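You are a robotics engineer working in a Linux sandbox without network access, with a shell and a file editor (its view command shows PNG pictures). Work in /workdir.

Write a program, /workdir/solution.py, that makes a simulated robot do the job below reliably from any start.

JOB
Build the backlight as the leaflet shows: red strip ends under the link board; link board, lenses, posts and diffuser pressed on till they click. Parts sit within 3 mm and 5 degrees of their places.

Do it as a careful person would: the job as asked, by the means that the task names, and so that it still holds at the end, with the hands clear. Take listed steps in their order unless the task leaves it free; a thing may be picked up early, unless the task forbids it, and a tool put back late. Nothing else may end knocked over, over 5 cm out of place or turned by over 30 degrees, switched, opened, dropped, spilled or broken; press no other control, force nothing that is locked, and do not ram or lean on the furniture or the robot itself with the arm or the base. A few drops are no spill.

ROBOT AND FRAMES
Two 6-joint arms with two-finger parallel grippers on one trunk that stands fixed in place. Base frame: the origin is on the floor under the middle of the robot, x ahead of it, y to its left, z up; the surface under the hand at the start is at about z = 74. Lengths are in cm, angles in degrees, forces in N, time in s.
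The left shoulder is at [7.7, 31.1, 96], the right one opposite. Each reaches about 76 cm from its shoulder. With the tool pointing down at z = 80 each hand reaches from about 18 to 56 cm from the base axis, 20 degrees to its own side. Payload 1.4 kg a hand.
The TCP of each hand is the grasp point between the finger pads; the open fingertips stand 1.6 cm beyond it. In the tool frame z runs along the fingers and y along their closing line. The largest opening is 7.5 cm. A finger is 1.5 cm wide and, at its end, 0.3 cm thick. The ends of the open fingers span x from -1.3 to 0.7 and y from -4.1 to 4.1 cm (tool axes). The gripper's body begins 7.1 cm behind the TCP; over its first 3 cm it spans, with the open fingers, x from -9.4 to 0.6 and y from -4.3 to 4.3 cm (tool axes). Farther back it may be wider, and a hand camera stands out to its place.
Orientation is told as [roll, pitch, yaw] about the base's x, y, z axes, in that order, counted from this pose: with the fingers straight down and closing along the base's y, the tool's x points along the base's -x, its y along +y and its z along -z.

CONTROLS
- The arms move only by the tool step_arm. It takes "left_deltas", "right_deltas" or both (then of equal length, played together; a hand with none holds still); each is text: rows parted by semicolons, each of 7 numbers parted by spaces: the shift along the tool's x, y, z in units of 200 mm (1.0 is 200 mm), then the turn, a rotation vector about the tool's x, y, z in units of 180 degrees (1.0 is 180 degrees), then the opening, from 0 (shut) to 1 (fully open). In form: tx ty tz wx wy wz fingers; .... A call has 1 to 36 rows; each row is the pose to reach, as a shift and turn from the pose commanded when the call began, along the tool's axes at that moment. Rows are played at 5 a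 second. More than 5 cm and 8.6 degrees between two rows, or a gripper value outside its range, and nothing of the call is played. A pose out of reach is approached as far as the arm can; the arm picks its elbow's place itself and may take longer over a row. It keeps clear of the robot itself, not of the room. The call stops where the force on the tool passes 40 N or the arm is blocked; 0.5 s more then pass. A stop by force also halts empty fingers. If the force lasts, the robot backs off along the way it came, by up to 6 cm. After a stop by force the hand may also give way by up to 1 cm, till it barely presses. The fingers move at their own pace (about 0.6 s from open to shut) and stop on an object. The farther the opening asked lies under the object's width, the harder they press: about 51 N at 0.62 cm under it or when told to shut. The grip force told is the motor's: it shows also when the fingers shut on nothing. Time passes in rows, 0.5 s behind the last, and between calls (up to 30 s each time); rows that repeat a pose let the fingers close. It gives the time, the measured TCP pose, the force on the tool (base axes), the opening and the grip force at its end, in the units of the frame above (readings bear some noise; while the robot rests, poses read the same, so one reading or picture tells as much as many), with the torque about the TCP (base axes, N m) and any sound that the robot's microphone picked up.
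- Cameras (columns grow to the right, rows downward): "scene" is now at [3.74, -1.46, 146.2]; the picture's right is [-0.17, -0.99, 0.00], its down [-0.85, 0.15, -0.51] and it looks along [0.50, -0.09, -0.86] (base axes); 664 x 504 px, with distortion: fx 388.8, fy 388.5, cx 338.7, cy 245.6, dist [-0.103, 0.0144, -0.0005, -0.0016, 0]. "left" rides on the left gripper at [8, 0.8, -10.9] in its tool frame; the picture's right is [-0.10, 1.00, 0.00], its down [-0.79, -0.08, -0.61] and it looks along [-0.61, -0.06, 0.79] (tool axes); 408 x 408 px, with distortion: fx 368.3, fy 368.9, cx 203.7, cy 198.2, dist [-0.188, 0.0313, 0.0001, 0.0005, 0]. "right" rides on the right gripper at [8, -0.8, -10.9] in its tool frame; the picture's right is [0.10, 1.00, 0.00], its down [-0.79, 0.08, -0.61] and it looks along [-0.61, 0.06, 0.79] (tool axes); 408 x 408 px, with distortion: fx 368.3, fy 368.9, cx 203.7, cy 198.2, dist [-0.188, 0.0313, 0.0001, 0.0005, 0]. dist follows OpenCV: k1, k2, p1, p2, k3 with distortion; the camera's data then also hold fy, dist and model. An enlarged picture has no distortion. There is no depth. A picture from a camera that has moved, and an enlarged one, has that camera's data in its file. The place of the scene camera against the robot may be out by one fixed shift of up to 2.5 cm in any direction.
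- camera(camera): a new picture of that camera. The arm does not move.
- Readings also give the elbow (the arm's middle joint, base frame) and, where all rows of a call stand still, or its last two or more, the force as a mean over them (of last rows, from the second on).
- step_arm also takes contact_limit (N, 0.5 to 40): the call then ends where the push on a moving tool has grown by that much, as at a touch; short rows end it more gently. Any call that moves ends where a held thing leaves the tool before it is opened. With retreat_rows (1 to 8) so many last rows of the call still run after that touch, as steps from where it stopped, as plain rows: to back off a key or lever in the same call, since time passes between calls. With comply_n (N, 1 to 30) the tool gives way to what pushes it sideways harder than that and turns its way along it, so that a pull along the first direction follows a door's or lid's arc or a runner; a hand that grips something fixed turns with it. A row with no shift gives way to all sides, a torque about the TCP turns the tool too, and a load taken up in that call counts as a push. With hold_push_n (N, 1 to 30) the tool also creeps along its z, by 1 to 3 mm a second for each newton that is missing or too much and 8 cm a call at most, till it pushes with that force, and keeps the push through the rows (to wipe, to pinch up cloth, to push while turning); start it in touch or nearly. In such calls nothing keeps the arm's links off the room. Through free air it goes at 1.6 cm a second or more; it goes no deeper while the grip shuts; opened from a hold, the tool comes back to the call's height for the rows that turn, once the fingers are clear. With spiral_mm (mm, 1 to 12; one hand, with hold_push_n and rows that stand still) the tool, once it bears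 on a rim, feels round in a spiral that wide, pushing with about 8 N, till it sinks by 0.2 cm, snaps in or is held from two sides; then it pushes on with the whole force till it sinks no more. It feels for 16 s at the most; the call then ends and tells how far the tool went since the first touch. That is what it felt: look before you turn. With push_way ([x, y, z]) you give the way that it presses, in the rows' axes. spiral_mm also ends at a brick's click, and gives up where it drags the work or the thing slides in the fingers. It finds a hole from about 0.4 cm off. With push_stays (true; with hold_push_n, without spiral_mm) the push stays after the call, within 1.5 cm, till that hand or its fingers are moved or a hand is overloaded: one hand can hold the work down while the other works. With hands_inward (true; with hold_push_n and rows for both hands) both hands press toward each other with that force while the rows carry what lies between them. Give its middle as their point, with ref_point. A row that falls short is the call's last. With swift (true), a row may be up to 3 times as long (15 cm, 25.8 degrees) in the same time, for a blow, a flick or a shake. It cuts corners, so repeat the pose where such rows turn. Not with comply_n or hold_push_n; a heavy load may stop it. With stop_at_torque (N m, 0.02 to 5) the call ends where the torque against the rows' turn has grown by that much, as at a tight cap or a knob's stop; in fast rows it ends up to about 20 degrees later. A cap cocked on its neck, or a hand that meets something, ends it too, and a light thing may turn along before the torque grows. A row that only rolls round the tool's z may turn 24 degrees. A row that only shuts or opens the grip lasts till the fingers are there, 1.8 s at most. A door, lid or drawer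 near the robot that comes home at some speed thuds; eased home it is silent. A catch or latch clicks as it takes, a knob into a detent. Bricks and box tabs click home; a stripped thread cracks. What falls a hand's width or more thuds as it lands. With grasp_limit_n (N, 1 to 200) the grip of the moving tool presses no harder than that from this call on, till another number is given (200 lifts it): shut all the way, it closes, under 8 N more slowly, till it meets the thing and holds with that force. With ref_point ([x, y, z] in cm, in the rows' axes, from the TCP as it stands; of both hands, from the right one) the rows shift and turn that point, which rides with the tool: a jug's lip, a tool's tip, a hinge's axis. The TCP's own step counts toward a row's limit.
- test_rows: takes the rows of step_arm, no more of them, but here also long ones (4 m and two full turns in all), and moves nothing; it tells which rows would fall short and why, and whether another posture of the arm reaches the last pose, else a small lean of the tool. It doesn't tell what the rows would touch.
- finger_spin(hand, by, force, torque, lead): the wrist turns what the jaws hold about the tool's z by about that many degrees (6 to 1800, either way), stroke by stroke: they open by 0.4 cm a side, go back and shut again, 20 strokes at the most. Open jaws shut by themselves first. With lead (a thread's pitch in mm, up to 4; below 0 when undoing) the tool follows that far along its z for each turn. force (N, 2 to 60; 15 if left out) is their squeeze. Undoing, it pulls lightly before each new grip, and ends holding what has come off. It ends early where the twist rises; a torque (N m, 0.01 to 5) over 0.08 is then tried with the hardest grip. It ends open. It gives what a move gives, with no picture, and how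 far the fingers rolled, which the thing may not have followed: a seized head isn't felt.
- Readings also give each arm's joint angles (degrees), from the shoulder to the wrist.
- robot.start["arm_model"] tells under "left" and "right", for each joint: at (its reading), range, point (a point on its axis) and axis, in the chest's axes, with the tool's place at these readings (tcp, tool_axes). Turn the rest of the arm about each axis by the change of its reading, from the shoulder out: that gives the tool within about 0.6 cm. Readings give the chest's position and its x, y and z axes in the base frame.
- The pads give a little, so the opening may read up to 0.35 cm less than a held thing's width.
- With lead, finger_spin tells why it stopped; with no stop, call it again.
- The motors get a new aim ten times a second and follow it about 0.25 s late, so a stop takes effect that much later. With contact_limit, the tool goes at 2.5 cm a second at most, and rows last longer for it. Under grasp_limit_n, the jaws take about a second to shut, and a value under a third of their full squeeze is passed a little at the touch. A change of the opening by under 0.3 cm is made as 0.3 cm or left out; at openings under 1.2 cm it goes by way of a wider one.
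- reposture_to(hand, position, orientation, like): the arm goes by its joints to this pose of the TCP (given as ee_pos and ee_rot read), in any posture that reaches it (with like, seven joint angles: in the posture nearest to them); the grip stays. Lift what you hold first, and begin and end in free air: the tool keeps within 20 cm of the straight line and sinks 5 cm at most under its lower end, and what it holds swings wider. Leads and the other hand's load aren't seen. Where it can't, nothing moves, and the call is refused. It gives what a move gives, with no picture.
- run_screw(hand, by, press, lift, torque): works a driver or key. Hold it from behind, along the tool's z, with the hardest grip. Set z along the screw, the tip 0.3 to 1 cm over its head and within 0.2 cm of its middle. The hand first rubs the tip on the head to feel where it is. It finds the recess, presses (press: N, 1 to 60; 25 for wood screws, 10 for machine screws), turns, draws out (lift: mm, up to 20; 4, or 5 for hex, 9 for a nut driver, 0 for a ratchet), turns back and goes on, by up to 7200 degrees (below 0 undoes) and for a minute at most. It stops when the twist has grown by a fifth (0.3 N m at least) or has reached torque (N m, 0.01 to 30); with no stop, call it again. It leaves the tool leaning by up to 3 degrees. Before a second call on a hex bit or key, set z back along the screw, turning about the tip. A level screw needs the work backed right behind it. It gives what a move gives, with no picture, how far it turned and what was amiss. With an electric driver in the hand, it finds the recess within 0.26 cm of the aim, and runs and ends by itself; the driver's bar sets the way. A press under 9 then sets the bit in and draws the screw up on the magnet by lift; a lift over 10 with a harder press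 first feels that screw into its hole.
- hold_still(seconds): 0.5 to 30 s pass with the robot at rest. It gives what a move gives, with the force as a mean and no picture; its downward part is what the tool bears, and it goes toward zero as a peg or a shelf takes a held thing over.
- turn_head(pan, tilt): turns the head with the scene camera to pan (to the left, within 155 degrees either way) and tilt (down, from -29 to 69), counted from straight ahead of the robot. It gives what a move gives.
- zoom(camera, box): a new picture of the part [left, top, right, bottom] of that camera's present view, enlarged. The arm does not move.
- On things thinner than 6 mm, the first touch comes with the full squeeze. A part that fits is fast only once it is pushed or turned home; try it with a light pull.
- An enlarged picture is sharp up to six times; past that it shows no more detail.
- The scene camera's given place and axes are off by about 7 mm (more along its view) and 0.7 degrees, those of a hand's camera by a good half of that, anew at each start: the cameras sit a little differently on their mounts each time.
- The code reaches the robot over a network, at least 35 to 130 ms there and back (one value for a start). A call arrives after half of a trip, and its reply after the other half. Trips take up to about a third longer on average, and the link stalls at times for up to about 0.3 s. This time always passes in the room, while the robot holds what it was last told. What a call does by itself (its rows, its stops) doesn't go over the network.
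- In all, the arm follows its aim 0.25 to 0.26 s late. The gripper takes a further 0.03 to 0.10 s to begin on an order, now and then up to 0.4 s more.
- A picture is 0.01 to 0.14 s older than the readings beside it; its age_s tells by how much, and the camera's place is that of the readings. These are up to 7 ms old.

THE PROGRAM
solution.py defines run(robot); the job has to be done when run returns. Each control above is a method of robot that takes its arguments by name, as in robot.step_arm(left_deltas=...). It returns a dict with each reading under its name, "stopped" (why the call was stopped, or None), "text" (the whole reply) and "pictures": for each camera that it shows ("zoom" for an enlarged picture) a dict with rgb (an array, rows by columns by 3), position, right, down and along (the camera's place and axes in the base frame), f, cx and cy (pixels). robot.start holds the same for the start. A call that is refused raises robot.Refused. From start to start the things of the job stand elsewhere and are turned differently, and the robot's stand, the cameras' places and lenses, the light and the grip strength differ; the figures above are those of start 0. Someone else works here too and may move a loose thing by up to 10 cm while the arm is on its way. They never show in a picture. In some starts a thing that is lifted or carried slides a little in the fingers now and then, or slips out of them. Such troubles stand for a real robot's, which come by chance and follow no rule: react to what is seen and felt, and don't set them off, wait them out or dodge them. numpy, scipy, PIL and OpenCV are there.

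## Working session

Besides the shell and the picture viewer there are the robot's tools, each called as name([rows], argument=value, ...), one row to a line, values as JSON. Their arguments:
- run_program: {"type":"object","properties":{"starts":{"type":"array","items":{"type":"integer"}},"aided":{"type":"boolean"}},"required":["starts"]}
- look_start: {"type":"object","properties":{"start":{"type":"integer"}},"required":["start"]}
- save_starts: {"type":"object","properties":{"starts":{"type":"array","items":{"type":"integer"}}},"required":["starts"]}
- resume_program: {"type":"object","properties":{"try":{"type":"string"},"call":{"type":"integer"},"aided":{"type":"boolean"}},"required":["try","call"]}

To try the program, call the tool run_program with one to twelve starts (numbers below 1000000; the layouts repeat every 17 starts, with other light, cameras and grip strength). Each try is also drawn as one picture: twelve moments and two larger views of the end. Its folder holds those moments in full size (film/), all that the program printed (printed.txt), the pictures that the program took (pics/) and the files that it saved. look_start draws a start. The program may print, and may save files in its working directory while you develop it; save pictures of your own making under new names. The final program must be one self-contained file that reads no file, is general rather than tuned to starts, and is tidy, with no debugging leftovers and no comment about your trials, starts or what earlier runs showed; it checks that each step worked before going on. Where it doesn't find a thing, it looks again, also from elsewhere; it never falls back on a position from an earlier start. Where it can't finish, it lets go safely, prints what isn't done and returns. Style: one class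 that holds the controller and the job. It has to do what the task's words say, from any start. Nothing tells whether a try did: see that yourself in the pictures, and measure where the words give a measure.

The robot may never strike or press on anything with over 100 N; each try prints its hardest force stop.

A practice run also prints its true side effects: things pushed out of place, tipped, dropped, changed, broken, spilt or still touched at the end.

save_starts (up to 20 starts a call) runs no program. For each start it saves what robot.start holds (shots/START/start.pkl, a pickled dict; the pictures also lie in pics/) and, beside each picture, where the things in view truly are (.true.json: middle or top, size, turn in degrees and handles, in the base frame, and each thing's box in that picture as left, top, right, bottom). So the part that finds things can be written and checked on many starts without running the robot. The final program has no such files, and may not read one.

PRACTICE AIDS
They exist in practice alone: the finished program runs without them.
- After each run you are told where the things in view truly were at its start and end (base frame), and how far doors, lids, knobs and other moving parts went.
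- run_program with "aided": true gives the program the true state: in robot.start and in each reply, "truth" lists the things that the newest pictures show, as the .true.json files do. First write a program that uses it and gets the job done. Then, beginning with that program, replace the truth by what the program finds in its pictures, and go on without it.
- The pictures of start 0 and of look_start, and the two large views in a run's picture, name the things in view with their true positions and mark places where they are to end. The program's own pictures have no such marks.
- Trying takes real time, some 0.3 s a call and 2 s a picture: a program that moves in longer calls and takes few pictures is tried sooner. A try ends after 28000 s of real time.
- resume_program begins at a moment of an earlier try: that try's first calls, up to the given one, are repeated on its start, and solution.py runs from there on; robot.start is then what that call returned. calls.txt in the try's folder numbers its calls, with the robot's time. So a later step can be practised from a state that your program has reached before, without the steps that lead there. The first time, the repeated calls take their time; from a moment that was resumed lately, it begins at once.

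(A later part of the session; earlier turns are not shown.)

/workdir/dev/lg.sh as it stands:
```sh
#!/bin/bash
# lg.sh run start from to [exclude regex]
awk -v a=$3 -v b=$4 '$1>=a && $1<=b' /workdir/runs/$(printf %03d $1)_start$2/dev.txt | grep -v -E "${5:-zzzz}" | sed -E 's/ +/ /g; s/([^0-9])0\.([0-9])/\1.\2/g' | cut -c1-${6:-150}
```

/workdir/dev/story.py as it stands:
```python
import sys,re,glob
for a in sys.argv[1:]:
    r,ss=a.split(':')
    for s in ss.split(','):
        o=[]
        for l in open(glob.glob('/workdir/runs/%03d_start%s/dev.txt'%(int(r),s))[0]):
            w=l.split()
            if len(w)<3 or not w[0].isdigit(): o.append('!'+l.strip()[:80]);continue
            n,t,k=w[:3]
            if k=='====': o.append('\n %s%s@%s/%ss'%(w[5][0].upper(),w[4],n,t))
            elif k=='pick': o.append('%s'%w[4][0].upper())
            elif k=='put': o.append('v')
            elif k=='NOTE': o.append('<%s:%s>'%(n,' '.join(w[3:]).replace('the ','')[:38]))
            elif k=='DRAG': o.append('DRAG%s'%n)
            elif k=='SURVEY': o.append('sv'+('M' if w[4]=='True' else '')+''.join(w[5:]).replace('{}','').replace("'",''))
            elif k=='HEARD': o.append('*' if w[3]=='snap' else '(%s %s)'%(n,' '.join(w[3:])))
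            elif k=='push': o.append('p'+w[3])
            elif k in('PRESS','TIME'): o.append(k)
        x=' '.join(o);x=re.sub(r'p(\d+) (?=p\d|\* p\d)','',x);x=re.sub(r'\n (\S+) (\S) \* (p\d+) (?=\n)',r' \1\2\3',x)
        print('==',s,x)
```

```bash
cd /workdir/dev; export PYTHONPATH=$PYTHONPATH:.; python3 story.py 18:19,34,37,50,21,23,24,25,28,29,31,32 | cut -c1-700; find /workdir/runs -name 'log.pk*' | wc -l; du -sh /workdir/runs; df -h /workdir | tail -1
```

```text
== 19 svM svM sv 
 S0@49/90s R 
 S1@79/132s L <82:strip does not lie as it did> L <86:strip does not lie as it did> R <91:strip needs another grasp> L v R sv 
 B2@148/254s DRAG148 sv L <175:pan is not where it was> svM v R p8.00 p14.00 p20.00 * p26.00 
 L3@223/365s R p8.00 * p14.00 
 L4@249/396s R * p8.00 
 L5@276/427s R * p8.00 
 L6@303/457s R p8.00 * p14.00 
 L7@329/490s R * p8.00 
 L8@354/521s L * p8.00 
 L9@380/556s L v R <415:pan is not where it was> svM (424 thud) <424:right arm stopped: stopped in row 5 (r> sv{lens:1} L v R p8.00 * p14.00 
 L10@480/693s sv{lens:1} <521:no lens can be reached> sv{lens:1} <534:no lens can be reached> sv{lens:1} <577:no lens can be reached> sv{lens:1} <590:no lens can be reached> sv{lens:1} <655:no lens can be reached> sv{lens:1} sv{lens:1} R <704:lens needs another grasp> <708:no lens can be reached> sv{lens:1} <721:no lens can be reached> <725:no lens can be reached> sv{lens:1} <738:no lens can be reached> <740:gave up on a lens> <745:not done: lens, post, post, post, diff>
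== 34 svM sv 
 S0@29/53s L 
 S1@52/85s L sv 
 B2@83/122s DRAG83 sv L <112:pan is not where it was> svM <140:board came down beside its place> v R p8.00 p14.00 p20.00 * p26.00 
 L3@177/252s R * p8.00 
 L4@204/281s R * p8.00 
 L5@231/314s R * p8.00 
 L6@260/347s R * p8.00 
 L7@288/380s L v R p8.00 * p14.00 
 L8@336/461s L v R p8.00 * p14.00 
 L9@386/535s L v R p8.00 * p14.00 
 L10@436/606s R <449:lens has turned in fingers> v R p8.00 * p14.00 
 P11@488/671s L sv v R p8.00 p14.00 * p20.00 
 P12@542/744s L <554:left arm stopped: stopped in row 6 (le> sv L v R p8.00 p14.00 * p20.00 
 P13@614/840s R v R p8.00 p14.00 p20.00 * p26.00 sv 
 D14@671/911s R PRESS p8.00 p14.00 * p20.00 <719:backlight is built>
== 37 svM sv 
 S0@29/53s R 
 S1@56/90s R sv 
 B2@89/130s R p8.00 p14.00 p20.00 * p26.00 
 L3@116/173s R p8.00 * p14.00 
 L4@142/207s R * p8.00 
 L5@171/242s R * p8.00 
 L6@198/275s L v R * p8.00 
 L7@245/368s L * p8.00 
 L8@277/408s L * p8.00 
 L9@303/442s L p8.00 * p14.00 
 L10@335/483s L p8.00 * p14.00 
 P11@359/517s L v R p8.00 p14.00 * p20.00 
 P12@415/594s L v R v <458:post does not lie as it did> R <470:something keeps fingers from post> R <483:something keeps fingers from post> L v R v R p8.00 p14.00 * p20.00 
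 P13@559/826s R <569:something keeps fingers from post> R v R p8.00 * p14.00 sv 
 D14@631/915s R PRESS p8.00 p14.00 * p20.00 <673:backlight is built>
== 50 svM{strip:1} sv{strip:1} 
 S0@28/50s R 
 S1@56/90s sv{strip:1} L v R sv 
 B2@138/250s R p8.00 * p14.00 
 L3@167/288s R p8.00 * p14.00 
 L4@191/318s R p8.00 * p14.00 
 L5@217/347s L p8.00 * p14.00 
 L6@248/388s L <270:left arm stopped: a pose is out of rea> p8.00 <271:left arm stopped: a pose is out of rea> p14.00 <272:left arm stopped: a pose is out of rea> p20.00 <273:left arm stopped: a pose is out of rea> <273:lens did not click> v R p8.00 * p14.00 
 L7@315/469s L p8.00 * p14.00 
 L8@342/506s L * p8.00 
 L9@368/538s L p8.00 * p14.00 
 L10@402/577s L p8.00 * p14.00 
 P11@430/613s L v R p8.00 p14.00 * p20.00 
 P12@478/677s L v R p8.00 p14.00 p20.00 * p26.00 
 P13@528/746s L v R v R p8.00 <593:right arm stopped: a pose is out of re> p14.00 <594:right arm stopped: a pose is out of re> p20.00 <595:right arm stopped: a pose is out of re> p26.00 <596:right arm stopped: a pose is out of re> p32.00 <597:post did not click> p8.00 <614:right arm stopped: a pose is out of re> p14.00 <615:right arm stopped: a pose is out of re> p20.00 <616:right arm stopped: a pose is out of re> p26.00 <617:right arm stopped: a pose is out of re> p32.00 <618:right arm stopped: a pose is out of re> p34 <619:post did not click> p8.00 <632:right arm stopped: a pose is out of re> p14.00 <633:right arm stopped: a pose is out of re> p20.00 <634:right arm stopped: a pose is out o
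 D14@731/992s R PRESS p8.00 p14.00 * p20.00 <779:backlight is built>
== 21 svM sv 
 S0@28/50s L 
 S1@59/89s L sv 
 B2@95/126s R p8.00 p14.00 p20.00 <119:right arm stopped: a pose is out of re> p26.00 <120:right arm stopped: a pose is out of re> p32.00 <121:right arm stopped: a pose is out of re> p36 <122:right arm stopped: a pose is out of re> <122:board did not click> <127:board has turned in fingers> <131:pan is not where it was> svM p8.00 p14.00 <152:right arm stopped: a pose is out of re> p20.00 <153:right arm stopped: a pose is out of re> p26.00 <154:right arm stopped: a pose is out of re> p32.00 <155:right arm stopped: a pose is out of re> p38.00 <156:right arm stopped: a pose is out of re> <156:board did not click> v R <181:pan is not where it was> svM p8.00 p14.00 p20.00 * p26.00 
 L3@206/272s R p8.00 * p14.00 
 L4@230/301s R p8.00 * p14.00 
 L5@259/334s L * p8.00 
 L6@284/367s L * p8.00 
 L7@311/398s L * p8.00 
 L8@345/438s L * p8.00 
 L9@368/466s L p8.00 * p14.00 
 L10@394/496s L * p8.00 
 P11@419/524s R v R p8.00 p14.00 p20.00 * p26.00 
 P12@473/601s L v R p8.00 p14.00 * p20.00 
 P13@520/666s L v L v <564:post does not lie as it did> L v R p8.00 p14.00 p20.00 * p26.00 sv 
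 D14@627/810s R PRESS p8.00 p14.00 p20.00 * p26.00 <682:backlight is built>
== 23 svM sv 
 S0@29/53s L 
 S1@52/89s L v R sv 
 B2@103/156s R <133:board came down beside its place> p8.00 p14.00 * p20.00 
 L3@151/214s R p8.00 * <172:right arm stopped: a pose is out of re> p14.00 
 L4@175/245s L * p8.00 
 L5@203/281s L * p8.00 
 L6@226/313s L p8.00 * p14.00 
 L7@250/343s L p8.00 * p14.00 
 L8@274/376s L * p8.00 
 L9@305/414s L * p8.00 
 L10@330/446s L * p8.00 
 P11@357/479s R v R p8.00 p14.00 * p20.00 
 P12@405/547s L v R p8.00 p14.00 p20.00 * p26.00 
 P13@457/622s L v R p8.00 p14.00 p20.00 * p26.00 sv 
 D14@517/701s R PRESS p8.00 p14.00 * p20.00 <574:backlight is built>
== 24 svM sv 
 S0@29/54s R 
 S1@52/88s L v L sv 
 B2@109/158s L p8.00 p14.00 * p20.00 
 L3@133/193s R * p8.00 
 L4@163/231s R p8.00 * p14.00 
 L5@187/260s R * p8.00 
 L6@215/292s R p8.00 * p14.00 
 L7@243/331s L p8.00 * p14.00 
 L8@274/370s L * p8.00 
 L9@299/401s L * p8.00 
 L10@323/433s L <355:lens can't be lined up> v R * p8.00 
 P11@392/516s L <395:post does not lie as it did> L v R p8.00 * p14.00 
 P12@445/598s R v R v R p8.00 p14.00 * p20.00 
 P13@516/704s L v L v R p8.00 p14.00 * p20.00 sv 
 D14@591/818s R PRESS p8.00 p14.00 * p20.00 <646:backlight is built>
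== 25 svM sv 
 S0@29/52s L v R <65:right arm stopped: stopped in row 3 (r> sv R 
 S1@103/153s L v R sv 
 B2@160/226s L p8.00 p14.00 <182:left arm stopped: stopped in row 8 (le> p20.00 * <183:left arm stopped: stopped in row 13 (l> p26.00 
 L3@186/268s R p8.00 * p14.00 
 L4@215/307s R p8.00 * p14.00 
 L5@242/340s R p8.00 * p14.00 
 L6@273/379s L v R * p8.00 
 L7@318/473s L v R * p8.00 
 L8@363/566s L v R p8.00 * p14.00 
 L9@409/652s R * p8.00 
 L10@437/698s L v R * p8.00 
 P11@490/776s R v R p8.00 p14.00 * p20.00 
 P12@542/845s L v R p8.00 p14.00 * p20.00 
 P13@596/919s L <610:post has turned in fingers> v R p8.00 p14.00 * p20.00 sv 
 D14@658/1002s R PRESS p8.00 p14.00 p20.00 * p26.00 <709:backlight is built>
== 28 svM{strip:1} sv 
 S0@29/56s R 
 S1@53/92s R v R sv 
 B2@105/153s R p8.00 * p14.00 
 L3@137/193s R p8.00 * p14.00 
 L4@161/222s R * p8.00 
 L5@184/248s R * p8.00 
 L6@209/277s R p8.00 * p14.00 
 L7@235/308s L p8.00 * p14.00 
 L8@260/340s L p8.00 * p14.00 
 L9@288/376s L * p8.00 
 L10@316/409s L p8.00 * p14.00 
 P11@342/449s L v <362:post does not lie as it did> L v R p8.00 p14.00 * p20.00 
 P12@411/546s L v R p8.00 * p14.00 
 P13@457/612s L v R v R p8.00 p14.00 p20.00 * p26.00 sv 
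 D14@538/732s R PRESS p8.00 p14.00 * p20.00 <589:backlight is built>
== 29 svM sv 
 S0@29/55s L 
 S1@56/88s L sv 
 B2@91/123s L <102:left arm stopped: stopped in row 13 (l> p8.00 p14.00 p20.00 p26.00 <125:left arm stopped: stopped in row 6 (le> p32.00 <126:left arm stopped: stopped in row 10 (l> p38.00 <127:board did not click> v L p8.00 p14.00 * p20.00 
 L3@171/233s L * p8.00 
 L4@194/261s L * p8.00 
 L5@217/289s L * p8.00 
 L6@240/320s L <271:lens came down beside its place> <293:lens came down beside its place> * p8.00 
 L7@311/395s L * p8.00 
 L8@339/428s L * p8.00 
 L9@366/460s DRAG366 sv L * p8.00 
 L10@409/521s DRAG409 sv L * p8.00 
 P11@452/579s L v <475:post does not lie as it did> L v L p8.00 p14.00 * p20.00 
 P12@526/687s L v R p8.00 p14.00 * p20.00 
 P13@578/757s L v R v R p8.00 * p14.00 sv 
 D14@657/871s R PRESS p8.00 p14.00 * p20.00 <709:backlight is built>
== 31 svM sv 
 S0@29/52s L 
 S1@53/84s R sv 
 B2@91/130s L p8.00 p14.00 * p20.00 
 L3@115/168s R p8.00 * p14.00 
 L4@142/204s L * p8.00 
 L5@169/238s L * p8.00 
 L6@194/266s R * p8.00 
 L7@220/302s L * p8.00 
 L8@252/341s L * p8.00 
 L9@285/380s L * p8.00 
 L10@308/412s L * p8.00 
 P11@332/442s L v R p8.00 p14.00 p20.00 * p26.00 
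 P12@383/510s L v R p8.00 * p14.00 
 P13@429/577s L v R p8.00 p14.00 p20.00 * p26.00 sv 
 D14@492/657s R PRESS p8.00 p14.00 p20.00 * p26.00 <541:backlight is built>
== 32 svM sv 
 S0@28/51s R 
 S1@55/88s R sv 
 B2@92/127s L <94:board does not lie as it did> L v R p8.00 p14.00 p20.00 * p26.00 
 L3@145/209s R * p8.00 
 L4@169/240s R p8.00 p14.00 p20.00 <194:lens did not click> p8.00 p14.00 p20.00 p22 <211:lens did not click> v R * p8.00 
 L5@247/337s R p8.00 * p14.00 
 L6@271/368s R * p8.00 
 L7@294/397s R p8.00 * p14.00 
 L8@320/431s R * p8.00 
 L9@349/466s R p8.00 * p14.00 
 L10@376/501s L v R p8.00 * p14.00 
 P11@426/577s L v R p8.00 p14.00 * p20.00 
 P12@474/652s L <488:post has turned in fingers> v R p8.00 * p14.00 
 P13@527/727s L v R p8.00 p14.00 * p20.00 sv 
 D14@585/803s R PRESS p8.00 p14.00 p20.00 * p26.00 <645:backlight is built>
35
591M	/workdir/runs
/dev/vda        252G  2.5G   79G   4% /
```

View /workdir/runs/018_start19/film.png

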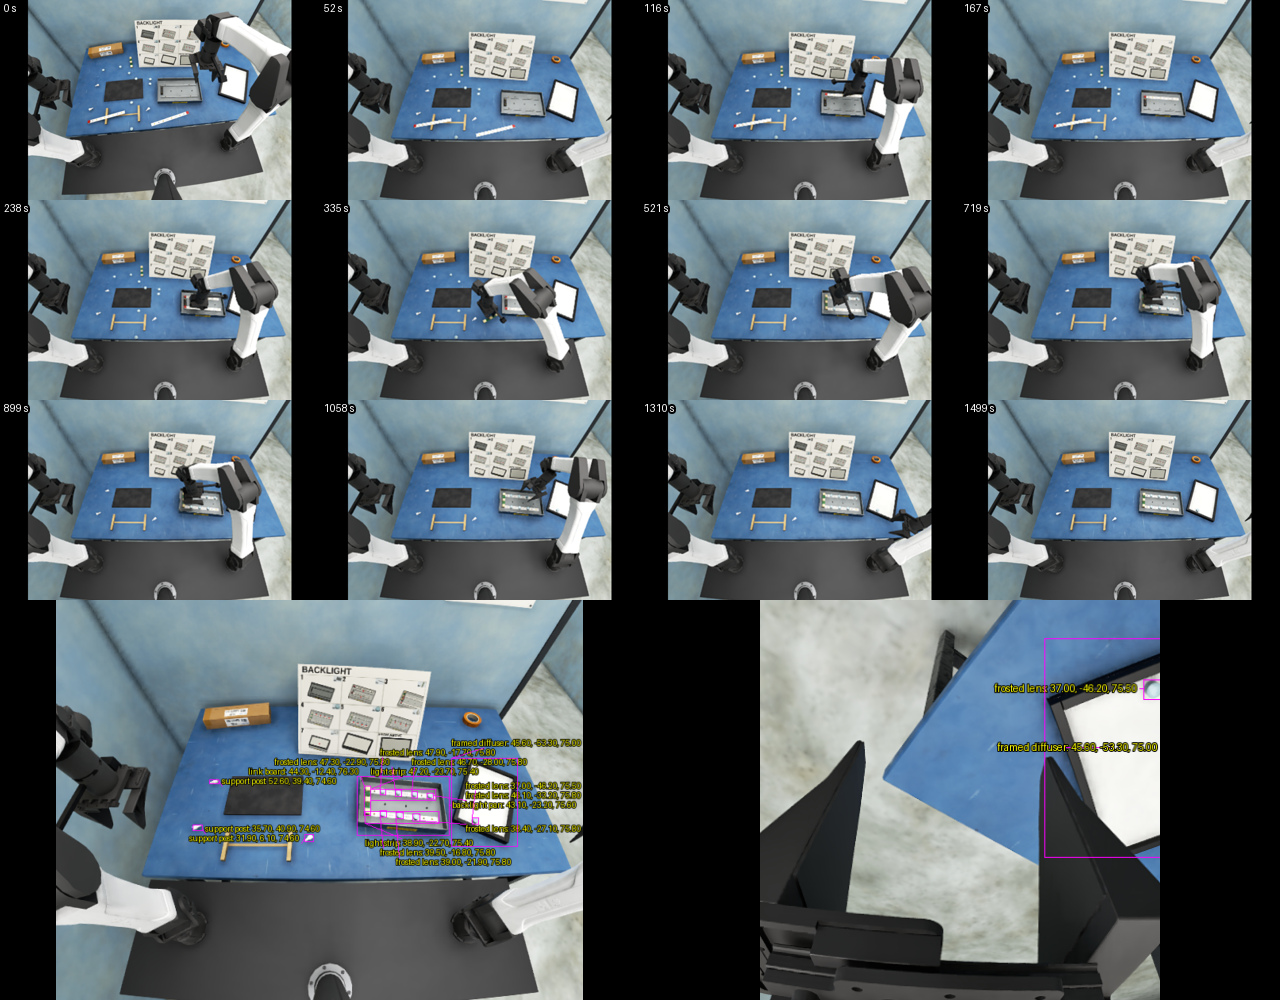

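```bash
cd /workdir/dev; bash lg.sh 18 19 410 432 'guess|blot|peak' 230 | head -40; grep -h NOTE ../runs/018_start*/dev.txt | grep 'stopped in' | cut -c1-260; ls -la ../runs/*/log.pk* | awk '{print $5, $9}' | tr '\n' ' '
```

```text
410 604 target err [1.66 1.89 .00] tilt 0/0
411 605 width 1.66 [.05 -.03 -.01 -.06 -.09 .49]
413 607 hold ((1.00 34 0) (1.00 34 0)) [-.00 .02 -.04 .14 .02 -.00]
413 607 true err [1.67 1.92 -.06] tilt 1/0
413 607 holding .33 None
415 610 hold ((.95 34 0) (.95 35 0)) [.00 -.01 .00 -.01 .11 .00]
415 610 true err [.97 1.75 -.08] tilt 0/0
415 610 seat ((pan .08 261 3) (strip .18 69 1) (lens .48 34 3) (strip .05 123 10) (board .11 78 3) (lens .64 26 2) (lens .40 50 6) (lens .55 51 2) (lens .43 37 5))
415 610 NOTE the pan is not where it was
423 614 obs False pan 11 [43.13 -25.20 74.02] .17 433 s0
423 614 SURVEY moved True {}
423 614 holding .42 None
424 619 HEARD thud
424 619 NOTE the right arm stopped: stopped in row 5 (right hand): the held thing left the tool; the commanded pose is now the measured one
424 619 NOTE the right arm stopped: stopped in row 5 (right hand): the held thing left the tool; the commanded pose is now the measured one
65 108 NOTE the right arm stopped: stopped in row 3 (right hand): the held thing left the tool; the commanded pose is now the measured one
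182 260 NOTE the left arm stopped: stopped in row 8 (left hand): the arm was blocked; the commanded pose is now the measured one
183 263 NOTE the left arm stopped: stopped in row 13 (left hand): the arm was blocked; the commanded pose is now the measured one
102 142 NOTE the left arm stopped: stopped in row 13 (left hand): the arm was blocked; the commanded pose is now the measured one
125 168 NOTE the left arm stopped: stopped in row 6 (left hand): the arm was blocked (hand on something outside); the commanded pose is now the measured one
126 171 NOTE the left arm stopped: stopped in row 10 (left hand): the arm was blocked (hand on something outside); the commanded pose is now the measured one
554 762 NOTE the left arm stopped: stopped in row 6 (left hand): the held thing left the tool; the commanded pose is now the measured one
16178997 ../runs/004_start0/log.pkl 40180487 ../runs/005_start0/log.pkl 9704960 ../runs/006_start0/log.pkl 18710409 ../runs/008_start1/log.pkl 18710192 ../runs/008_start12/log.pkl 16681638 ../runs/008_start16/log.pkl 19217160 ../runs/008_start7/log.pkl 19216520 ../runs/008_start8/log.pkl 10819483 ../runs/009_start0/log.pk 10382767 ../runs/009_start10/log.pk 11245987 ../runs/009_start13/log.pk 10293186 ../runs/009_start15/log.pk 11032039 ../runs/009_start3/log.pk 9758743 ../runs/009_start5/log.pk 10384490 ../runs/009_start9/log.pk 14688624 ../runs/010_start0/log.pk 18325540 ../runs/010_start13/log.pk 15132771 ../runs/010_start15/log.pk 1865432 ../runs/011_start5/log.pk 9707725 ../runs/012_start0/log.pk 10106310 ../runs/012_start11/log.pk 11790660 ../runs/012_start14/log.pk 14005691 ../runs/012_start2/log.pk 9072860 ../runs/012_start4/log.pk 11018991 ../runs/012_start5/log.pk 15029746 ../runs/012_start6/log.pk 10497015 ../runs/012_start7/log.pk 16089952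 ../runs/013_start16/log.pk 3482146 ../runs/014_start12/log.pk 15288635 ../runs/014_start15/log.pk 17002292 ../runs/014_start5/log.pk 15979805 ../runs/014_start9/log.pk 28286063 ../runs/015_start30/log.pk 33454498 ../runs/015_start33/log.pk 16343456 ../runs/016_start17/log.pk 
```

```bash
cd /workdir/dev; bash lg.sh 18 50 575 600 'guess|blot|peak|hold|obs|seat' 200; echo; bash lg.sh 18 21 108 123 'guess|blot|peak|hold|obs|seat' 200; sed -n 118,122p ../runs/018_start21/calls.txt | cut -c1-200
```

```text
579 827 at grasp [.18 .03 -.01 .14 -.24 -.25]
580 827 target err [.04 -.00 .04] tilt 0/0
581 828 width 1.19 [-.14 -.12 -.01 .07 -.22 1.01]
583 830 true err [.03 .01 -.01] tilt 0/0
585 833 true err [-.05 .04 .03] tilt 0/0
587 835 true err [-.01 .03 .05] tilt 2/2
589 837 true err [-.09 -.02 .06] tilt 1/2
589 837 miss .51 [-.03 .01 .00 .04 -.16 .00]
590 839 down [-.13 -.11 .24 -.30 .42 -.19]
591 839 true err [-.04 -.05 .05] tilt 1/0
591 839 seen down [-.06 -.05 .24 -.22 .37 -.45]
592 841 push 8.00 (1.70 .80 5.70) 0
593 842 NOTE the right arm stopped: a pose is out of reach
593 842 push 14.00 (.50 -.20 5.20) 0
594 843 NOTE the right arm stopped: a pose is out of reach
594 843 push 20.00 (.20 .30 6.40) 0
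595 844 NOTE the right arm stopped: a pose is out of reach
595 844 push 26.00 (1.40 -.30 5.60) 0
596 844 NOTE the right arm stopped: a pose is out of reach
596 844 push 32.00 (.70 .10 6.40) 0
597 846 NOTE the post did not click

109 148 true err [-.04 -.09 .06] tilt 1/1
111 150 true err [-.02 .02 .08] tilt 0/0
111 150 miss .43 [.13 .09 .00 .06 -.49 -.05]
113 151 true err [-.04 -.06 .02] tilt 0/1
113 151 miss .28 [.06 .02 .00 -.16 -.21 .04]
114 153 down [-.04 .01 .35 .24 .15 .01]
115 153 true err [.05 .02 -.01] tilt 0/1
115 153 seen down [-.01 .01 .36 .35 .10 -.06]
116 156 push 8.00 (-.10 -.60 8.60) 0
117 158 push 14.00 (-1.70 -1.30 16.70) 0
118 160 push 20.00 (-.90 -.60 21.70) 0
119 160 NOTE the right arm stopped: a pose is out of reach
119 160 push 26.00 (-1.40 -.90 21.80) 0
120 161 NOTE the right arm stopped: a pose is out of reach
120 161 push 32.00 (-1.40 -.70 21.90) 0
121 162 NOTE the right arm stopped: a pose is out of reach
121 162 push 36 (-1.50 -.60 23.10) 0
122 163 NOTE the right arm stopped: a pose is out of reach
122 163 NOTE the board did not click
118 159.5 s step_arm
119 160.3 s step_arm
120 161.1 s step_arm
121 161.9 s step_arm
122 162.8 s step_arm
```

```bash
cd /workdir/dev; cat > xprobe.py <<'EOF'
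def run(robot):
    print(robot.start['text'][:1500])
EOF
cat xprobe.py > ../solution.py; cat rp.py | head -40; cat off.py; cat ed.py
```

```text
"""replay of a recorded run with the code it was run with (or with the present src: cur=True)"""
import os,sys,glob,pickle
os.environ['OFFLINE']='1';os.environ['OPENBLAS_NUM_THREADS']='1'
import numpy as np,cv2
from mont import mont
class End(Exception): pass
class Player:
    Refused=KeyError
    def __init__(s,path,upto=10**9): s.f=open(path+'/log.pk','rb');s.n=0;s.truth=[];s.upto=upto;s.start=s.next()[2];s.off=0
    def next(s):
        try: name,k,r=pickle.load(s.f)
        except EOFError: raise End()
        for p in r['pictures'].values(): p['rgb']=cv2.imdecode(p['rgb'],1)
        return name,k,r
    def __getattr__(s,name):
        def call(**k):
            if s.n>=s.upto: raise End()
            n,kk,r=s.next();s.n+=1
            if n!=name: print('DIVERGED at',s.n,n,name);raise End()
            if r.get('pictures'):
                T=r.get('truth',[]);s.truth=T['things'] if isinstance(T,dict) else T
            return r
        return call
def module(run,s,cur=False):
    path=glob.glob('/workdir/runs/%03d_start%s'%(run,s))[0]
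    src='import os\n'+''.join(open(f).read() for f in sorted(glob.glob('/workdir/src/p[0-9]*.py'))+['/workdir/dev/devlib.py']) if cur else open(path+'/solution.py').read()
    import types;M=types.ModuleType('M');f='/tmp/rp_%d.py'%os.getpid();open(f,'w').write(src);exec(compile(src,f,'exec'),M.__dict__);M.path=path;M.say=lambda *a:None
    return M
def play(M,cls,upto=10**9):
    d=cls(Player(M.path,upto))
    try: d.build()
    except (End,M.TimeUp): pass
    except ValueError as e: print('ValueError',e)
    return d
import os,glob,sys
os.environ['OFFLINE']='1';os.environ['OPENBLAS_NUM_THREADS']='1'
_f='/tmp/all_%d.py'%os.getuid();_s=''.join(open(f).read() for f in sorted(glob.glob('/workdir/src/p[0-9]*.py'))+['/workdir/dev/devlib.py']);open(_f,'w').write(_s);exec(compile(_s,_f,'exec'))
from mont import mont
def rundir(n,s): return glob.glob('/workdir/runs/%03d_start%s'%(n,s))[0]
def readlog(n,s,pics=True):
    f=open(rundir(n,s)+'/log.pk','rb');out=[]
    while True:
        try: name,k,r=pickle.load(f)
        except EOFError: return out
        if pics:
            for p in r['pictures'].values(): p['rgb']=cv2.imdecode(p['rgb'],1)
        out.append((name,k,r))
def truth(r):
    T=r.get('truth',[]);return T['things'] if isinstance(T,dict) else T
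def rtool(r,h): return pose(r[h+'_ee_pos'],Rotation.from_euler('xyz',r[h+'_ee_rot'],degrees=True).as_matrix()@DOWN)
def draw(pic,fits,k=2):
    im=cv2.resize(np.clip(pic.rgb,0,255).astype(np.uint8)[...,::-1],None,fx=k,fy=k,interpolation=cv2.INTER_CUBIC)
    for f in fits:
        if f is None: continue
        for (u,v),g in zip(f.line.pixels,f.found):
            cv2.circle(im,(int((u+.5)*k*16-8),int((v+.5)*k*16-8)),12,(0,255,0) if g>.5 else (0,0,255),-1,cv2.LINE_AA,4)
    return im
import sys
class Ed:
    def __init__(s,p): s.p='/workdir/src/'+[f for f in __import__('os').listdir('/workdir/src') if f.startswith(p)][0];s.s=open(s.p).read()
    def rep(s,a,b,n=1):
        assert s.s.count(a)==n,(s.s.count(a),a)
        s.s=s.s.replace(a,b);return s
    def between(s,a,b,new):
        i=s.s.index(a);j=s.s.index(b,i) if b else len(s.s);s.s=s.s[:i]+new+s.s[j:];return s
    def __enter__(s): return s
    def __exit__(s,t,*a):
        if t is None: open(s.p,'w').write(s.s)
```

resume_program(try="018_start21", call=119)

```text
start 21: the program ran to its end; ended at 160 s after 0 calls; force stops 0; side effects: bl link is still touched; picture: runs/019_start21/film.png
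truly, at the start (base frame, cm): backlight pan middle [41.1, -9.6, 75.6], turned 92.0 degrees; light strip middle [34.6, 35.7, 75.6], turned -87.0 degrees; light strip middle [42.4, 25.2, 74.4], turned 95.0 degrees; link board middle [60.2, 2.5, 74.5], turned 88.0 degrees; frosted lens middle [55.7, 41.3, 74.5], turned 27.0 degrees; frosted lens middle [47.3, 45.3, 74.5], turned -82.0 degrees; frosted lens middle [54.6, 7.8, 74.5], turned 43.0 degrees; frosted lens middle [39.9, 8.7, 74.5], turned -152.0 degrees; frosted lens middle [64.6, 9.1, 74.5], turned -121.0 degrees; frosted lens middle [47.0, 17.5, 75.1], turned 179.0 degrees; frosted lens middle [30.5, 12.5, 74.5], turned 120.0 degrees; frosted lens middle [45.6, 9.8, 74.5], turned 164.0 degrees; support post middle [54.6, 31.1, 75.2], turned 6.0 degrees; support post middle [29.5, 7.5, 74.6], turned 137.0 degrees; support post middle [69.4, 33.3, 74.6], turned -94.0 degrees; framed diffuser middle [50.6, -38.0, 75.0], turned -8.0 degrees
truly, at the end (base frame, cm): backlight pan middle [41.0, -9.6, 75.6], turned 92.0 degrees; light strip middle [36.8, -9.8, 75.4], turned 92.0 degrees; light strip middle [45.2, -9.4, 75.4], turned 92.0 degrees; link board middle [41.4, -20.3, 76.4], turned 92.0 degrees; frosted lens middle [55.7, 41.3, 74.5], turned 27.0 degrees; frosted lens middle [47.3, 45.3, 74.5], turned -82.0 degrees; frosted lens middle [54.6, 7.8, 74.5], turned 43.0 degrees; frosted lens middle [39.9, 8.7, 74.5], turned -152.0 degrees; frosted lens middle [64.6, 9.1, 74.5], turned -121.0 degrees; frosted lens middle [47.0, 17.5, 75.1], turned 179.0 degrees; frosted lens middle [30.5, 12.5, 74.5], turned 120.0 degrees; frosted lens middle [45.6, 9.8, 74.5], turned 164.0 degrees; support post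 middle [54.6, 31.1, 75.2], turned 6.0 degrees; support post middle [29.5, 7.5, 74.6], turned 137.0 degrees; support post middle [69.4, 33.3, 74.6], turned -94.0 degrees; framed diffuser middle [50.6, -38.0, 75.0], turned -8.0 degrees
time_s: 160.3
left_ee_pos: [26.91, 43.07, 100.18]
left_ee_rot: [1.3, -0.2, 2.6]
left_ft_force: [0.3, 0.0, -0.9]
left_moment: [-0.01, 0.02, 0.0]
left_width: 2.31
left_gripper_force: 0.0
left_joint angles: [-27.1, 2.4, 0.0, 97.2, 79.7, 91.1, -24.5]
left_elbow: [8.79, 31.41, 122.41]
right_ee_pos: [39.98, -20.19, 77.16]
right_ee_rot: [1.4, -41.6, 1.8]
right_ft_force: [-1.5, -0.7, 22.2]
right_moment: [-0.06, -0.06, -0.07]
right_width: 1.5
right_gripper_force: 51.2
right_joint angles: [19.2, 21.2, 0.0, 145.6, -27.4, 100.1, 13.1]
right_elbow: [16.89, -26.2, 120.61]
right hand out of reach, approached as far as the arm can: row 1 (row 1: the arm would meet the robot's body; short by 0.4 cm and 1.0 degrees)
right joints allow a turn about the tool's z of: [110.0, -140.0]
chest position: [-0.03, 0.01, 96.0]
chest axes: [[1.0, 0.0, 0.0003], [0.0, 1.0, -0.0001], [-0.0003, 0.0001, 1.0]]
head pan, tilt: [-0.1, 58.0]
```

```bash
cd /workdir/dev; cat xplate.py; grep -n "pick" ../runs/018_start50/dev.txt | tail -8 | cut -c1-200; python3 story.py 18:50 | grep P13 | cut -c700-1800
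```

```text
def run(robot):
    import re
    d=Backlight(robot);out=[]
    for hand,ys in (('left',(12,30)),('right',(5,-12))):
        T0=d.read_tool(hand)
        for y in ys:
          for lean,side in ((0,0),(25,0),(-20,0),(40,0),(0,20),(0,-20)):
            for yaw in (0,60,-60,100,-100):
              for z in ((75.5,79,82,86,90) if (y==12 or side==0 and lean in(0,25)) else ()):
                h=heading(np.array([20,y,0])-shoulder(hand))
                axes=spin(h*Z)@spin(-lean*Y)@spin(side*X)@spin(yaw*Z)@DOWN
                xs=np.linspace(33,15.5,36)
                Ts=np.array([pose((x,y,z),axes) for x in xs])
                ok=joint_margin(solve_joints(hand,Ts))>.5
                if ok.sum()<20: continue
                Ts=Ts[ok]
                steps=[inverse(T0)@T for T in Ts]
                text=";".join(" ".join("%.6f"%v for v in (*s[:3,3]/20,*spin_of(s)/180,.35)) for s in steps)
                try: r=robot.test_rows(**{hand+'_deltas':text})
                except robot.Refused as e: r={'text':'REFUSED '+str(e)}
                out.append((hand,y,lean,side,yaw,z,Ts,r['text']))
    pickle.dump(out,open('probe.pk','wb'));print(len(out),out[0][-1][:600])
1016:450 640 pick post right [30.17 -4.15 74.00] 0.27 0.59 1.30 [-0.02 -0.01 1.77] 0.51 False
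1048:478 677 pick post left [46.87 33.60 74.61] 3.59 19.61 1.30 [-1.19 0.15 1.11] 36.00 False
1059:499 707 pick post right [30.28 -3.79 74.00] 0.24 0.65 1.30 [-0.02 -0.01 1.77] 0.04 False
1091:528 746 pick post left [53.26 5.94 74.68] 2.15 29.75 1.30 [-1.23 -0.14 0.22] 30.00 False
1103:550 782 pick post right [33.39 -3.19 74.64] 3.88 27.49 1.30 [-1.19 -0.14 1.11] 36.00 False
1116:572 818 pick post right [30.27 -4.02 74.00] 0.25 0.78 1.30 [-0.00 -0.02 1.77] 0.07 False
1330:693 951 pick post right [41.95 -40.06 74.00] 1.24 2.62 1.30 [-0.17 -0.17 1.85] 17.93 False
1373:731 992 pick diffuser right [30.36 -57.47 73.98] 0.79 1.40 1.16 [-0.02 8.32 2.85] 0.15 False
of re> p26.00 <635:right arm stopped: a pose is out of re> p32.00 <636:right arm stopped: a pose is out of re> p36 <637:post did not click> <653:right arm stopped: a pose is out of re> p8.00 <654:right arm stopped: a pose is out of re> p14.00 <655:right arm stopped: a pose is out of re> p20.00 <656:right arm stopped: a pose is out of re> p26.00 <657:right arm stopped: a pose is out of re> p32.00 <658:right arm stopped: a pose is out of re> p38.00 <659:post did not click> p8.00 <676:right arm stopped: a pose is out of re> p14.00 <677:right arm stopped: a pose is out of re> p20.00 <678:right arm stopped: a pose is out of re> p26.00 <679:right arm stopped: a pose is out of re> p32.00 <680:right arm stopped: a pose is out of re> p38.00 <681:post did not click> v R p8.00 p14.00 p20.00 * p26.00 sv 
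```

```bash
cd /workdir/dev; bash lg.sh 18 29 91 171 'guess|blot|peak|obs|seat|hold ' 170 | cut -c1-150 | head -70; echo; bash lg.sh 18 25 160 186 'guess|blot|peak|obs|seat|hold |true' 170
```

```text
91 123 inspect ((s .98 220 4) (s .98 224 1))
91 123 ==== SEAT 2 board
91 123 pick board left [61.05 16.13 74.42] 2.64 4.78 1.60 [-.00 .29 1.88] 20.19 False
98 135 at grasp [.02 -.00 .47 -.13 -.55 -.04]
98 135 target err [1.03 -.23 .65] tilt 3/4
99 137 width 1.51 [-.18 .01 -.44 -.28 -.47 .14]
101 138 true err [2.57 -.54 1.82] tilt 5/8
101 138 holding 1.58 None
102 142 NOTE the left arm stopped: stopped in row 13 (left hand): the arm was blocked; the commanded pose is now the measured one
103 144 holding 10.58 (3.38 8.70 0 [34.00 56.00 74.00])
106 146 true err [-.01 .06 .11] tilt 1/1
108 148 true err [.05 .13 .12] tilt 1/2
110 150 true err [-.00 .02 .11] tilt 0/1
110 150 miss .58 [.15 .00 .00 -.24 -.36 .19]
112 151 true err [-.00 .06 .05] tilt 1/1
112 151 miss .62 [-.04 .06 .00 -.03 .06 -.09]
113 153 down [.15 -.12 .58 -.13 -.33 .14]
114 153 true err [-.03 .02 .02] tilt 0/1
114 153 seen down [.16 -.12 .59 -.15 -.30 .14]
115 155 down [.15 -.09 .60 -.08 -.24 .08]
116 155 true err [-.03 .05 .14] tilt 0/0
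116 155 seen down [.15 -.10 .59 -.07 -.21 .06]
117 156 down [-.13 .08 .43 .41 .50 .08]
118 156 true err [.02 .01 .06] tilt 1/0
118 156 seen down [-.12 .08 .42 .34 .45 .10]
119 158 down [-.01 -.04 .32 -.00 .20 -.09]
120 158 true err [.02 -.00 .07] tilt 0/0
120 158 seen down [-.02 -.03 .32 .03 .22 -.11]
121 161 push 8.00 (.80 -.20 9.40) 0
122 163 push 14.00 (.10 -.30 16.70) 0
123 165 push 20.00 (-.70 .20 22.30) 0
124 167 push 26.00 (-.30 .50 27.90) 0
125 168 NOTE the left arm stopped: stopped in row 6 (left hand): the arm was blocked (hand on something outside); the commanded pose is now the measur
125 168 push 32.00 (-1.40 1.30 10.30) 0
126 171 NOTE the left arm stopped: stopped in row 10 (left hand): the arm was blocked (hand on something outside); the commanded pose is now the measu
126 171 push 38.00 (-.90 1.70 10.00) 0
127 172 NOTE the board did not click
129 175 holding 19.44 (2.98 8.05 0 [34.00 56.00 74.00])
132 180 true err [-.76 .04 -.15] tilt 1/1
136 186 put [-.04 -.02 -.05 -.12 -.01 .04]
139 190 pick board left [33.93 55.92 74.00] 3.87 5.10 1.72 [.02 -.00 2.00] .33 False
146 198 at grasp [.05 -.03 -.01 .21 .07 -.19]
146 198 target err [-.61 .02 .00] tilt 0/0
147 200 width 1.69 [.05 -.03 .01 .05 -.21 .19]
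149 202 true err [-.67 -.06 -.01] tilt 0/0
149 202 holding 1.22 None
151 209 true err [-.25 .03 .05] tilt 0/0
153 211 true err [-.06 -.01 -.02] tilt 1/0
155 213 true err [-.05 .08 .01] tilt 1/1
155 213 miss .59 [-.04 .15 .00 .06 -.14 .19]
157 215 true err [-.09 .08 .06] tilt 0/0
157 215 miss .30 [.22 -.07 .00 -.26 -.23 -.05]
159 216 true err [-.04 .02 .09] tilt 1/1
159 216 miss .25 [-.21 .17 .00 .27 .70 -.04]
161 218 true err [.00 .00 .01] tilt 1/0
161 218 miss .26 [.03 -.01 .00 -.11 .20 -.04]
162 220 down [-.06 .06 .48 .24 -.15 .02]
163 220 true err [-.01 .02 .03] tilt 0/0
163 220 seen down [-.04 .07 .49 .26 -.13 .02]
164 221 down [-.08 .04 .16 .28 .13 -.19]
165 221 true err [-.04 -.00 .01] tilt 0/0
165 221 seen down [-.04 .05 .17 .30 .03 -.21]
166 224 push 8.00 (.60 -.40 10.20) 0
167 226 push 14.00 (-1.10 .20 16.40) 0
168 228 HEARD snap
168 228 push 20.00 (-1.20 -.30 20.90) 1
171 233 ==== SEAT 3 lens
171 233 pick lens left [29.42 7.32 74.00] .55 1.43 1.80 [-.11 .08 1.87] 12.17 False

160 226 inspect ((s .98 224 0) (s .99 229 1))
160 226 ==== SEAT 2 board
160 226 pick board left [51.84 6.61 74.62] 3.14 8.12 1.60 [.00 .50 1.83] 36.08 False
168 240 at grasp [.01 .03 .09 .02 .10 .12]
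168 240 target err [.17 .02 .07] tilt 0/0
169 241 width 1.51 [-.03 .02 -.09 -.00 .05 -.15]
171 243 holding 5.00 None
177 250 miss .59 [.00 .03 .00 .11 .24 -.09]
178 252 down [-.06 -.00 .38 -.04 -.17 -.18]
179 252 seen down [-.06 .01 .38 -.13 -.20 -.17]
180 255 push 8.00 (-1.00 1.10 9.50) 0
181 257 push 14.00 (-2.00 2.10 16.80) 0
182 260 NOTE the left arm stopped: stopped in row 8 (left hand): the arm was blocked; the commanded pose is now the measured one
182 260 push 20.00 (.10 .70 5.20) 0
183 263 HEARD snap
183 263 NOTE the left arm stopped: stopped in row 13 (left hand): the arm was blocked; the commanded pose is now the measured one
183 263 push 26.00 (-.60 -.70 3.50) 1
186 268 ==== SEAT 3 lens
186 268 pick lens right [23.94 -16.38 74.00] .37 .77 1.80 [.02 .01 1.77] .69 False
```

```bash
cd /workdir/dev; bash lg.sh 18 32 169 247 'guess|blot|peak|obs|seat|hold ' 170 | cut -c1-150 | head -60; echo; bash lg.sh 18 29 240 311 'guess|blot|peak|obs|seat|hold ' 170 | head -70
```

```text
169 240 ==== SEAT 4 lens
169 240 pick lens right [45.34 -7.92 74.00] .44 .84 1.80 [.02 .01 1.77] 1.13 False
176 248 at grasp [.07 -.02 .05 .19 -.06 .14]
177 248 target err [-.16 .02 .03] tilt 1/0
178 250 width 1.66 [-.03 -.02 -.05 -.30 -.04 -2.58]
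180 252 true err [-.14 .09 .06] tilt 1/0
180 252 holding .39 None
182 254 true err [.11 .01 .01] tilt 0/1
184 256 true err [.06 .02 -.05] tilt 1/1
186 258 true err [.02 .06 -.05] tilt 1/1
186 258 miss .70 [.02 .06 .00 -.10 -.16 .00]
187 260 down [-.15 -.04 .03 .09 .23 -.39]
188 260 true err [.00 -.01 -.15] tilt 13/14
188 260 seen down [.36 .02 .10 -1.89 12.50 -.25]
189 262 down [-.07 -.02 .18 -1.97 13.50 -.19]
190 262 true err [.09 -.04 -.04] tilt 13/12
190 262 seen down [-.04 -.02 .18 -1.89 12.43 -.27]
191 264 push 8.00 (1.00 .70 8.30) 0
192 266 push 14.00 (.10 .40 15.90) 0
193 268 push 20.00 (-.60 -.10 21.00) 0
194 270 NOTE the lens did not click
196 273 holding 5.29 None
198 275 true err [.16 .00 .10] tilt 4/3
200 278 true err [.07 .01 -.04] tilt 1/1
202 279 true err [.18 .04 -.06] tilt 1/1
202 279 miss .57 [-.10 .05 .00 .31 .04 .00]
204 281 true err [.14 -.02 -.06] tilt 1/1
204 281 miss .47 [.10 -.01 .00 .20 -.30 .00]
205 283 down [-.14 .03 .21 -.24 .38 -.02]
206 283 true err [.02 -.00 -.01] tilt 0/1
206 283 seen down [-.07 .01 .24 -.28 .34 -.01]
207 285 push 8.00 (.30 -1.10 9.00) 0
208 287 push 14.00 (1.50 .40 15.80) 0
209 289 push 20.00 (-.40 -.20 21.30) 0
210 290 push 22 (.70 .80 24.90) 0
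211 292 NOTE the lens did not click
213 296 holding 11.42 (2.82 4.32 0 [42.00 -42.00 74.00])
215 299 true err [.24 -.05 -.17] tilt 10/10
219 304 put [.03 .08 -.16 .27 .06 -.01]
222 308 pick lens right [41.79 -41.95 74.00] .50 1.54 1.80 [-.13 -.03 1.87] 12.29 False
231 318 at grasp [.10 -.02 .03 -.08 -.15 .04]
232 318 target err [.13 -.07 .05] tilt 1/0
233 319 width 1.66 [-.16 .05 -.03 -.03 -.31 -.16]
235 321 true err [.21 -.09 -.04] tilt 0/0
235 321 holding 1.06 None
237 324 true err [.07 -.05 -.14] tilt 0/1
239 326 true err [.09 .04 .02] tilt 1/0
241 328 true err [.06 -.04 -.03] tilt 1/1
241 328 miss .49 [-.05 .00 .00 -.06 .04 -.00]
242 330 down [-.03 .01 .09 .13 .09 .33]
243 330 true err [.12 -.02 -.01] tilt 0/1
243 330 seen down [.02 -.02 .12 -.06 -.27 .28]
244 332 HEARD snap
244 332 push 8.00 (.20 .40 8.80) 1
247 337 ==== SEAT 5 lens
247 337 pick lens right [50.93 -5.56 73.99] .66 1.45 1.80 [-.12 -.06 1.87] 12.72 False

240 320 ==== SEAT 6 lens
240 320 pick lens left [56.65 53.48 74.00] 2.29 5.51 1.80 [-.39 -.05 1.89] 31.65 False
247 329 at grasp [.09 -.06 .05 .00 -.25 -.17]
248 329 target err [.06 .11 -.02] tilt 2/0
249 331 width 1.68 [-.06 -.05 -.02 1.10 -.34 1.80]
251 332 true err [.01 .18 .10] tilt 2/1
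251 332 holding 3.10 None
253 338 true err [.05 .05 .01] tilt 0/2
255 340 true err [.02 -.09 -.06] tilt 0/1
257 341 true err [-.06 .02 .12] tilt 2/1
257 341 miss .55 [.14 -.29 .00 .73 1.27 -.00]
259 342 true err [-.04 .07 .07] tilt 2/1
259 342 miss .52 [.21 -.09 .00 1.14 1.13 -.00]
261 344 true err [-.03 .07 .15] tilt 3/1
261 344 miss .57 [-.01 .05 .00 1.23 1.71 .00]
262 346 down [.13 -.16 .37 -1.72 -2.20 -.06]
263 346 true err [-.05 .13 .05] tilt 3/1
263 346 seen down [.14 -.19 .41 -1.68 -2.06 -.07]
264 347 down [.15 -.13 .44 -1.54 -2.09 -.01]
265 347 true err [-.02 .15 .13] tilt 3/1
265 347 seen down [.12 -.15 .43 -1.54 -1.93 -.05]
266 348 down [.11 -.14 .43 -1.37 -2.00 -.02]
267 348 true err [-.06 .15 .12] tilt 2/1
267 348 seen down [.10 -.14 .43 -1.37 -1.97 -.04]
268 350 down [.12 -.13 .42 -1.37 -1.97 -.01]
269 350 true err [-.05 .16 .10] tilt 2/1
269 350 seen down [.11 -.14 .42 -1.37 -1.93 -.03]
270 351 down [-.13 .17 .27 -.56 -1.33 .01]
271 351 true err [-.10 .05 .16] tilt 1/2
271 351 seen down [-.13 .17 .29 -.50 -1.32 .04]
271 351 NOTE the lens came down beside its place
273 355 holding 3.60 None
275 357 true err [.03 -.07 .13] tilt 3/3
277 359 true err [.05 -.03 .07] tilt 1/1
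279 361 true err [.03 .03 -.05] tilt 1/1
279 361 miss .92 [.02 -.06 .00 .23 -.03 .00]
281 362 true err [-.04 .08 .13] tilt 3/0
281 362 miss .66 [.12 -.27 .00 2.17 .49 -.00]
283 364 true err [-.01 .14 .13] tilt 3/0
283 364 miss .74 [-.06 -.03 .00 2.44 .57 -.00]
284 366 down [.28 -.24 .40 -3.08 -.99 .16]
285 366 true err [.02 .17 .08] tilt 3/0
285 366 seen down [.29 -.26 .43 -3.01 -.97 .15]
286 367 down [.24 -.25 .39 -2.91 -.81 .22]
287 367 true err [-.01 .15 .08] tilt 3/0
287 367 seen down [.26 -.25 .41 -2.87 -.81 .22]
288 369 down [.22 -.22 .41 -2.80 -.71 .18]
289 369 true err [-.05 .09 .09] tilt 3/0
289 369 seen down [.21 -.20 .41 -2.76 -.69 .21]
290 370 down [.18 -.17 .40 -2.69 -.57 .17]
291 370 true err [.02 .13 .09] tilt 3/0
291 370 seen down [.18 -.16 .42 -2.59 -.57 .20]
292 372 down [.11 -.07 .42 -2.34 -.45 .23]
293 372 true err [-.05 .12 .10] tilt 2/1
293 372 seen down [.11 -.07 .43 -2.19 -.40 .22]
293 372 NOTE the lens came down beside its place
295 376 holding 3.92 None
297 379 true err [-.06 -.00 .07] tilt 4/3
299 381 true err [.04 -.02 .07] tilt 3/2
301 383 true err [-.12 .07 .02] tilt 3/0
301 383 miss .72 [.29 .08 .00 .50 2.03 .00]
303 384 true err [-.13 .03 .14] tilt 4/1
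303 384 miss .75 [-.19 .25 .00 .63 3.18 .00]
305 386 true err [-.11 -.00 .13] tilt 3/1
305 386 miss .34 [.04 -.05 .00 .07 2.74 .00]
306 388 down [-.07 .15 .20 .26 -2.59 -.33]
307 388 true err [-.15 .12 .09] tilt 3/1
307 388 seen down [-.07 .12 .24 .29 -2.57 -.43]
308 390 HEARD snap
308 390 push 8.00 (.80 -1.50 9.20) 1
```

```bash
cd /workdir/dev; bash lg.sh 18 21 122 206 'guess|blot|peak|miss|down' 190 | head -70
```

```text
122 163 NOTE the right arm stopped: a pose is out of reach
122 163 NOTE the board did not click
124 166 holding 15.06 (5.05 10.22 0 [38.00 -52.00 74.00])
127 170 hold ((.79 125 0)) [.14 -.01 -.04 -.05 -4.99 .16]
127 170 true err [-4.25 -.70 .18] tilt 5/5
127 170 NOTE the board has turned in the fingers
129 173 holding 13.76 None
131 176 hold ((.78 125 0) (.78 125 0)) [-.01 -.00 .01 .01 -.14 .06]
131 176 true err [-2.96 -.77 .06] tilt 1/0
131 176 seat ((pan .12 214 7) (strip .08 90 1))
131 176 NOTE the pan is not where it was
139 181 obs False pan 11 [40.26 -9.46 74.01] .10 523 s0
139 181 obs False lens 106 [39.02 8.84 74.00] .72 48 s0
139 181 obs False lens 114 [29.62 12.59 74.00] .76 48 s0
139 181 SURVEY moved True {}
139 181 holding 13.86 None
141 187 hold ((.80 125 0) (.81 124 0)) [-.01 .00 .02 .05 .08 -.06]
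141 187 true err [.04 -.10 .08] tilt 0/1
141 187 seat ((pan .97 208 1) (strip 1.00 89 1) (strip .88 26 2))
143 189 hold ((.87 124 1) (.86 125 0)) [.00 .01 -.03 -.03 .08 -.09]
143 189 true err [-.00 -.04 .03] tilt 1/1
143 189 seat ((pan .86 114 0) (strip .81 60 1))
145 191 hold ((.90 125 0) (.91 124 0)) [-.00 .00 -.00 .03 .03 -.08]
145 191 true err [.05 .01 .04] tilt 1/1
145 191 seat ((pan .90 126 3) (strip .92 54 1) (strip .84 28 1))
147 193 hold ((.88 124 0) (.88 124 0)) [-.00 .00 .01 .07 -.05 -.03]
147 193 true err [.03 -.06 .01] tilt 1/1
147 193 seat ((pan .94 125 1) (strip .96 50 0) (strip .73 29 0))
149 194 hold ((.89 125 0) (.88 122 0)) [-.01 .00 .01 .01 -.05 .01]
149 194 true err [.05 .01 -.03] tilt 0/0
149 194 seat ((pan .95 96 1) (strip .96 50 2) (strip .73 33 1))
150 197 push 8.00 (-.60 .10 8.40) 0
151 199 push 14.00 (-.10 -.60 17.50) 0
152 200 NOTE the right arm stopped: a pose is out of reach
152 200 push 20.00 (-2.40 -1.20 20.90) 0
153 201 NOTE the right arm stopped: a pose is out of reach
153 201 push 26.00 (-2.20 -.10 20.50) 0
154 202 NOTE the right arm stopped: a pose is out of reach
154 202 push 32.00 (-2.00 -2.10 21.00) 0
155 202 NOTE the right arm stopped: a pose is out of reach
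155 202 push 38.00 (-1.70 -.30 21.20) 0
156 203 NOTE the right arm stopped: a pose is out of reach
156 203 NOTE the board did not click
158 206 holding 22.88 (4.44 9.51 0 [34.00 -56.00 74.00])
161 211 hold ((.79 125 1) (.78 126 0)) [.01 -.01 .01 -.03 -.10 .08]
161 211 true err [-5.29 -.11 .08] tilt 1/1
165 217 put [.07 .00 .08 -.21 -.19 -.04]
168 220 pick board right [34.05 -55.99 74.00] 3.90 5.09 1.72 [-.02 .00 2.00] .32 False
176 230 at grasp [.11 -.05 -.01 -.12 -.24 .17]
176 230 target err [-5.40 -.16 .04] tilt 0/0
177 231 width 1.71 [.01 .12 .01 -.27 .01 -.17]
179 233 hold ((1.10 130 1) (1.10 130 0)) [.09 -.00 .02 -.52 -.42 -.29]
179 233 true err [-5.35 -.10 .02] tilt 1/0
179 233 holding 1.18 None
181 240 hold ((.96 180 0) (.97 180 0)) [.01 -.01 -.00 .02 .07 .07]
181 240 true err [-2.79 -.49 -.02] tilt 0/0
181 240 seat ((pan .09 308 7) (strip .07 72 1) (strip .12 67 1))
181 240 NOTE the pan is not where it was
189 245 obs False pan 11 [37.68 -10.21 74.00] .13 523 s3
189 245 obs False lens 122 [39.05 8.82 74.00] .75 49 s0
189 245 obs False lens 130 [29.63 12.57 74.00] .72 47 s0
189 245 SURVEY moved True {}
189 245 holding 5.55 None
191 251 hold ((.98 180 0) (.97 180 0)) [-.00 -.00 .00 .07 .08 .00]
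191 251 true err [-.07 -.06 .03] tilt 0/0
191 251 seat ((pan .98 300 2) (strip .93 70 1) (strip .95 64 2))
193 253 hold ((1.03 148 0) (1.03 148 0)) [-.01 .01 .01 .01 -.04 -.03]
193 253 true err [-.10 .07 .09] tilt 1/1
193 253 seat ((pan .80 120 0) (strip .87 60 2) (strip .84 45 1))
195 255 hold ((1.02 148 0) (1.02 148 0)) [-.01 .00 .00 .02 .03 .02]
```

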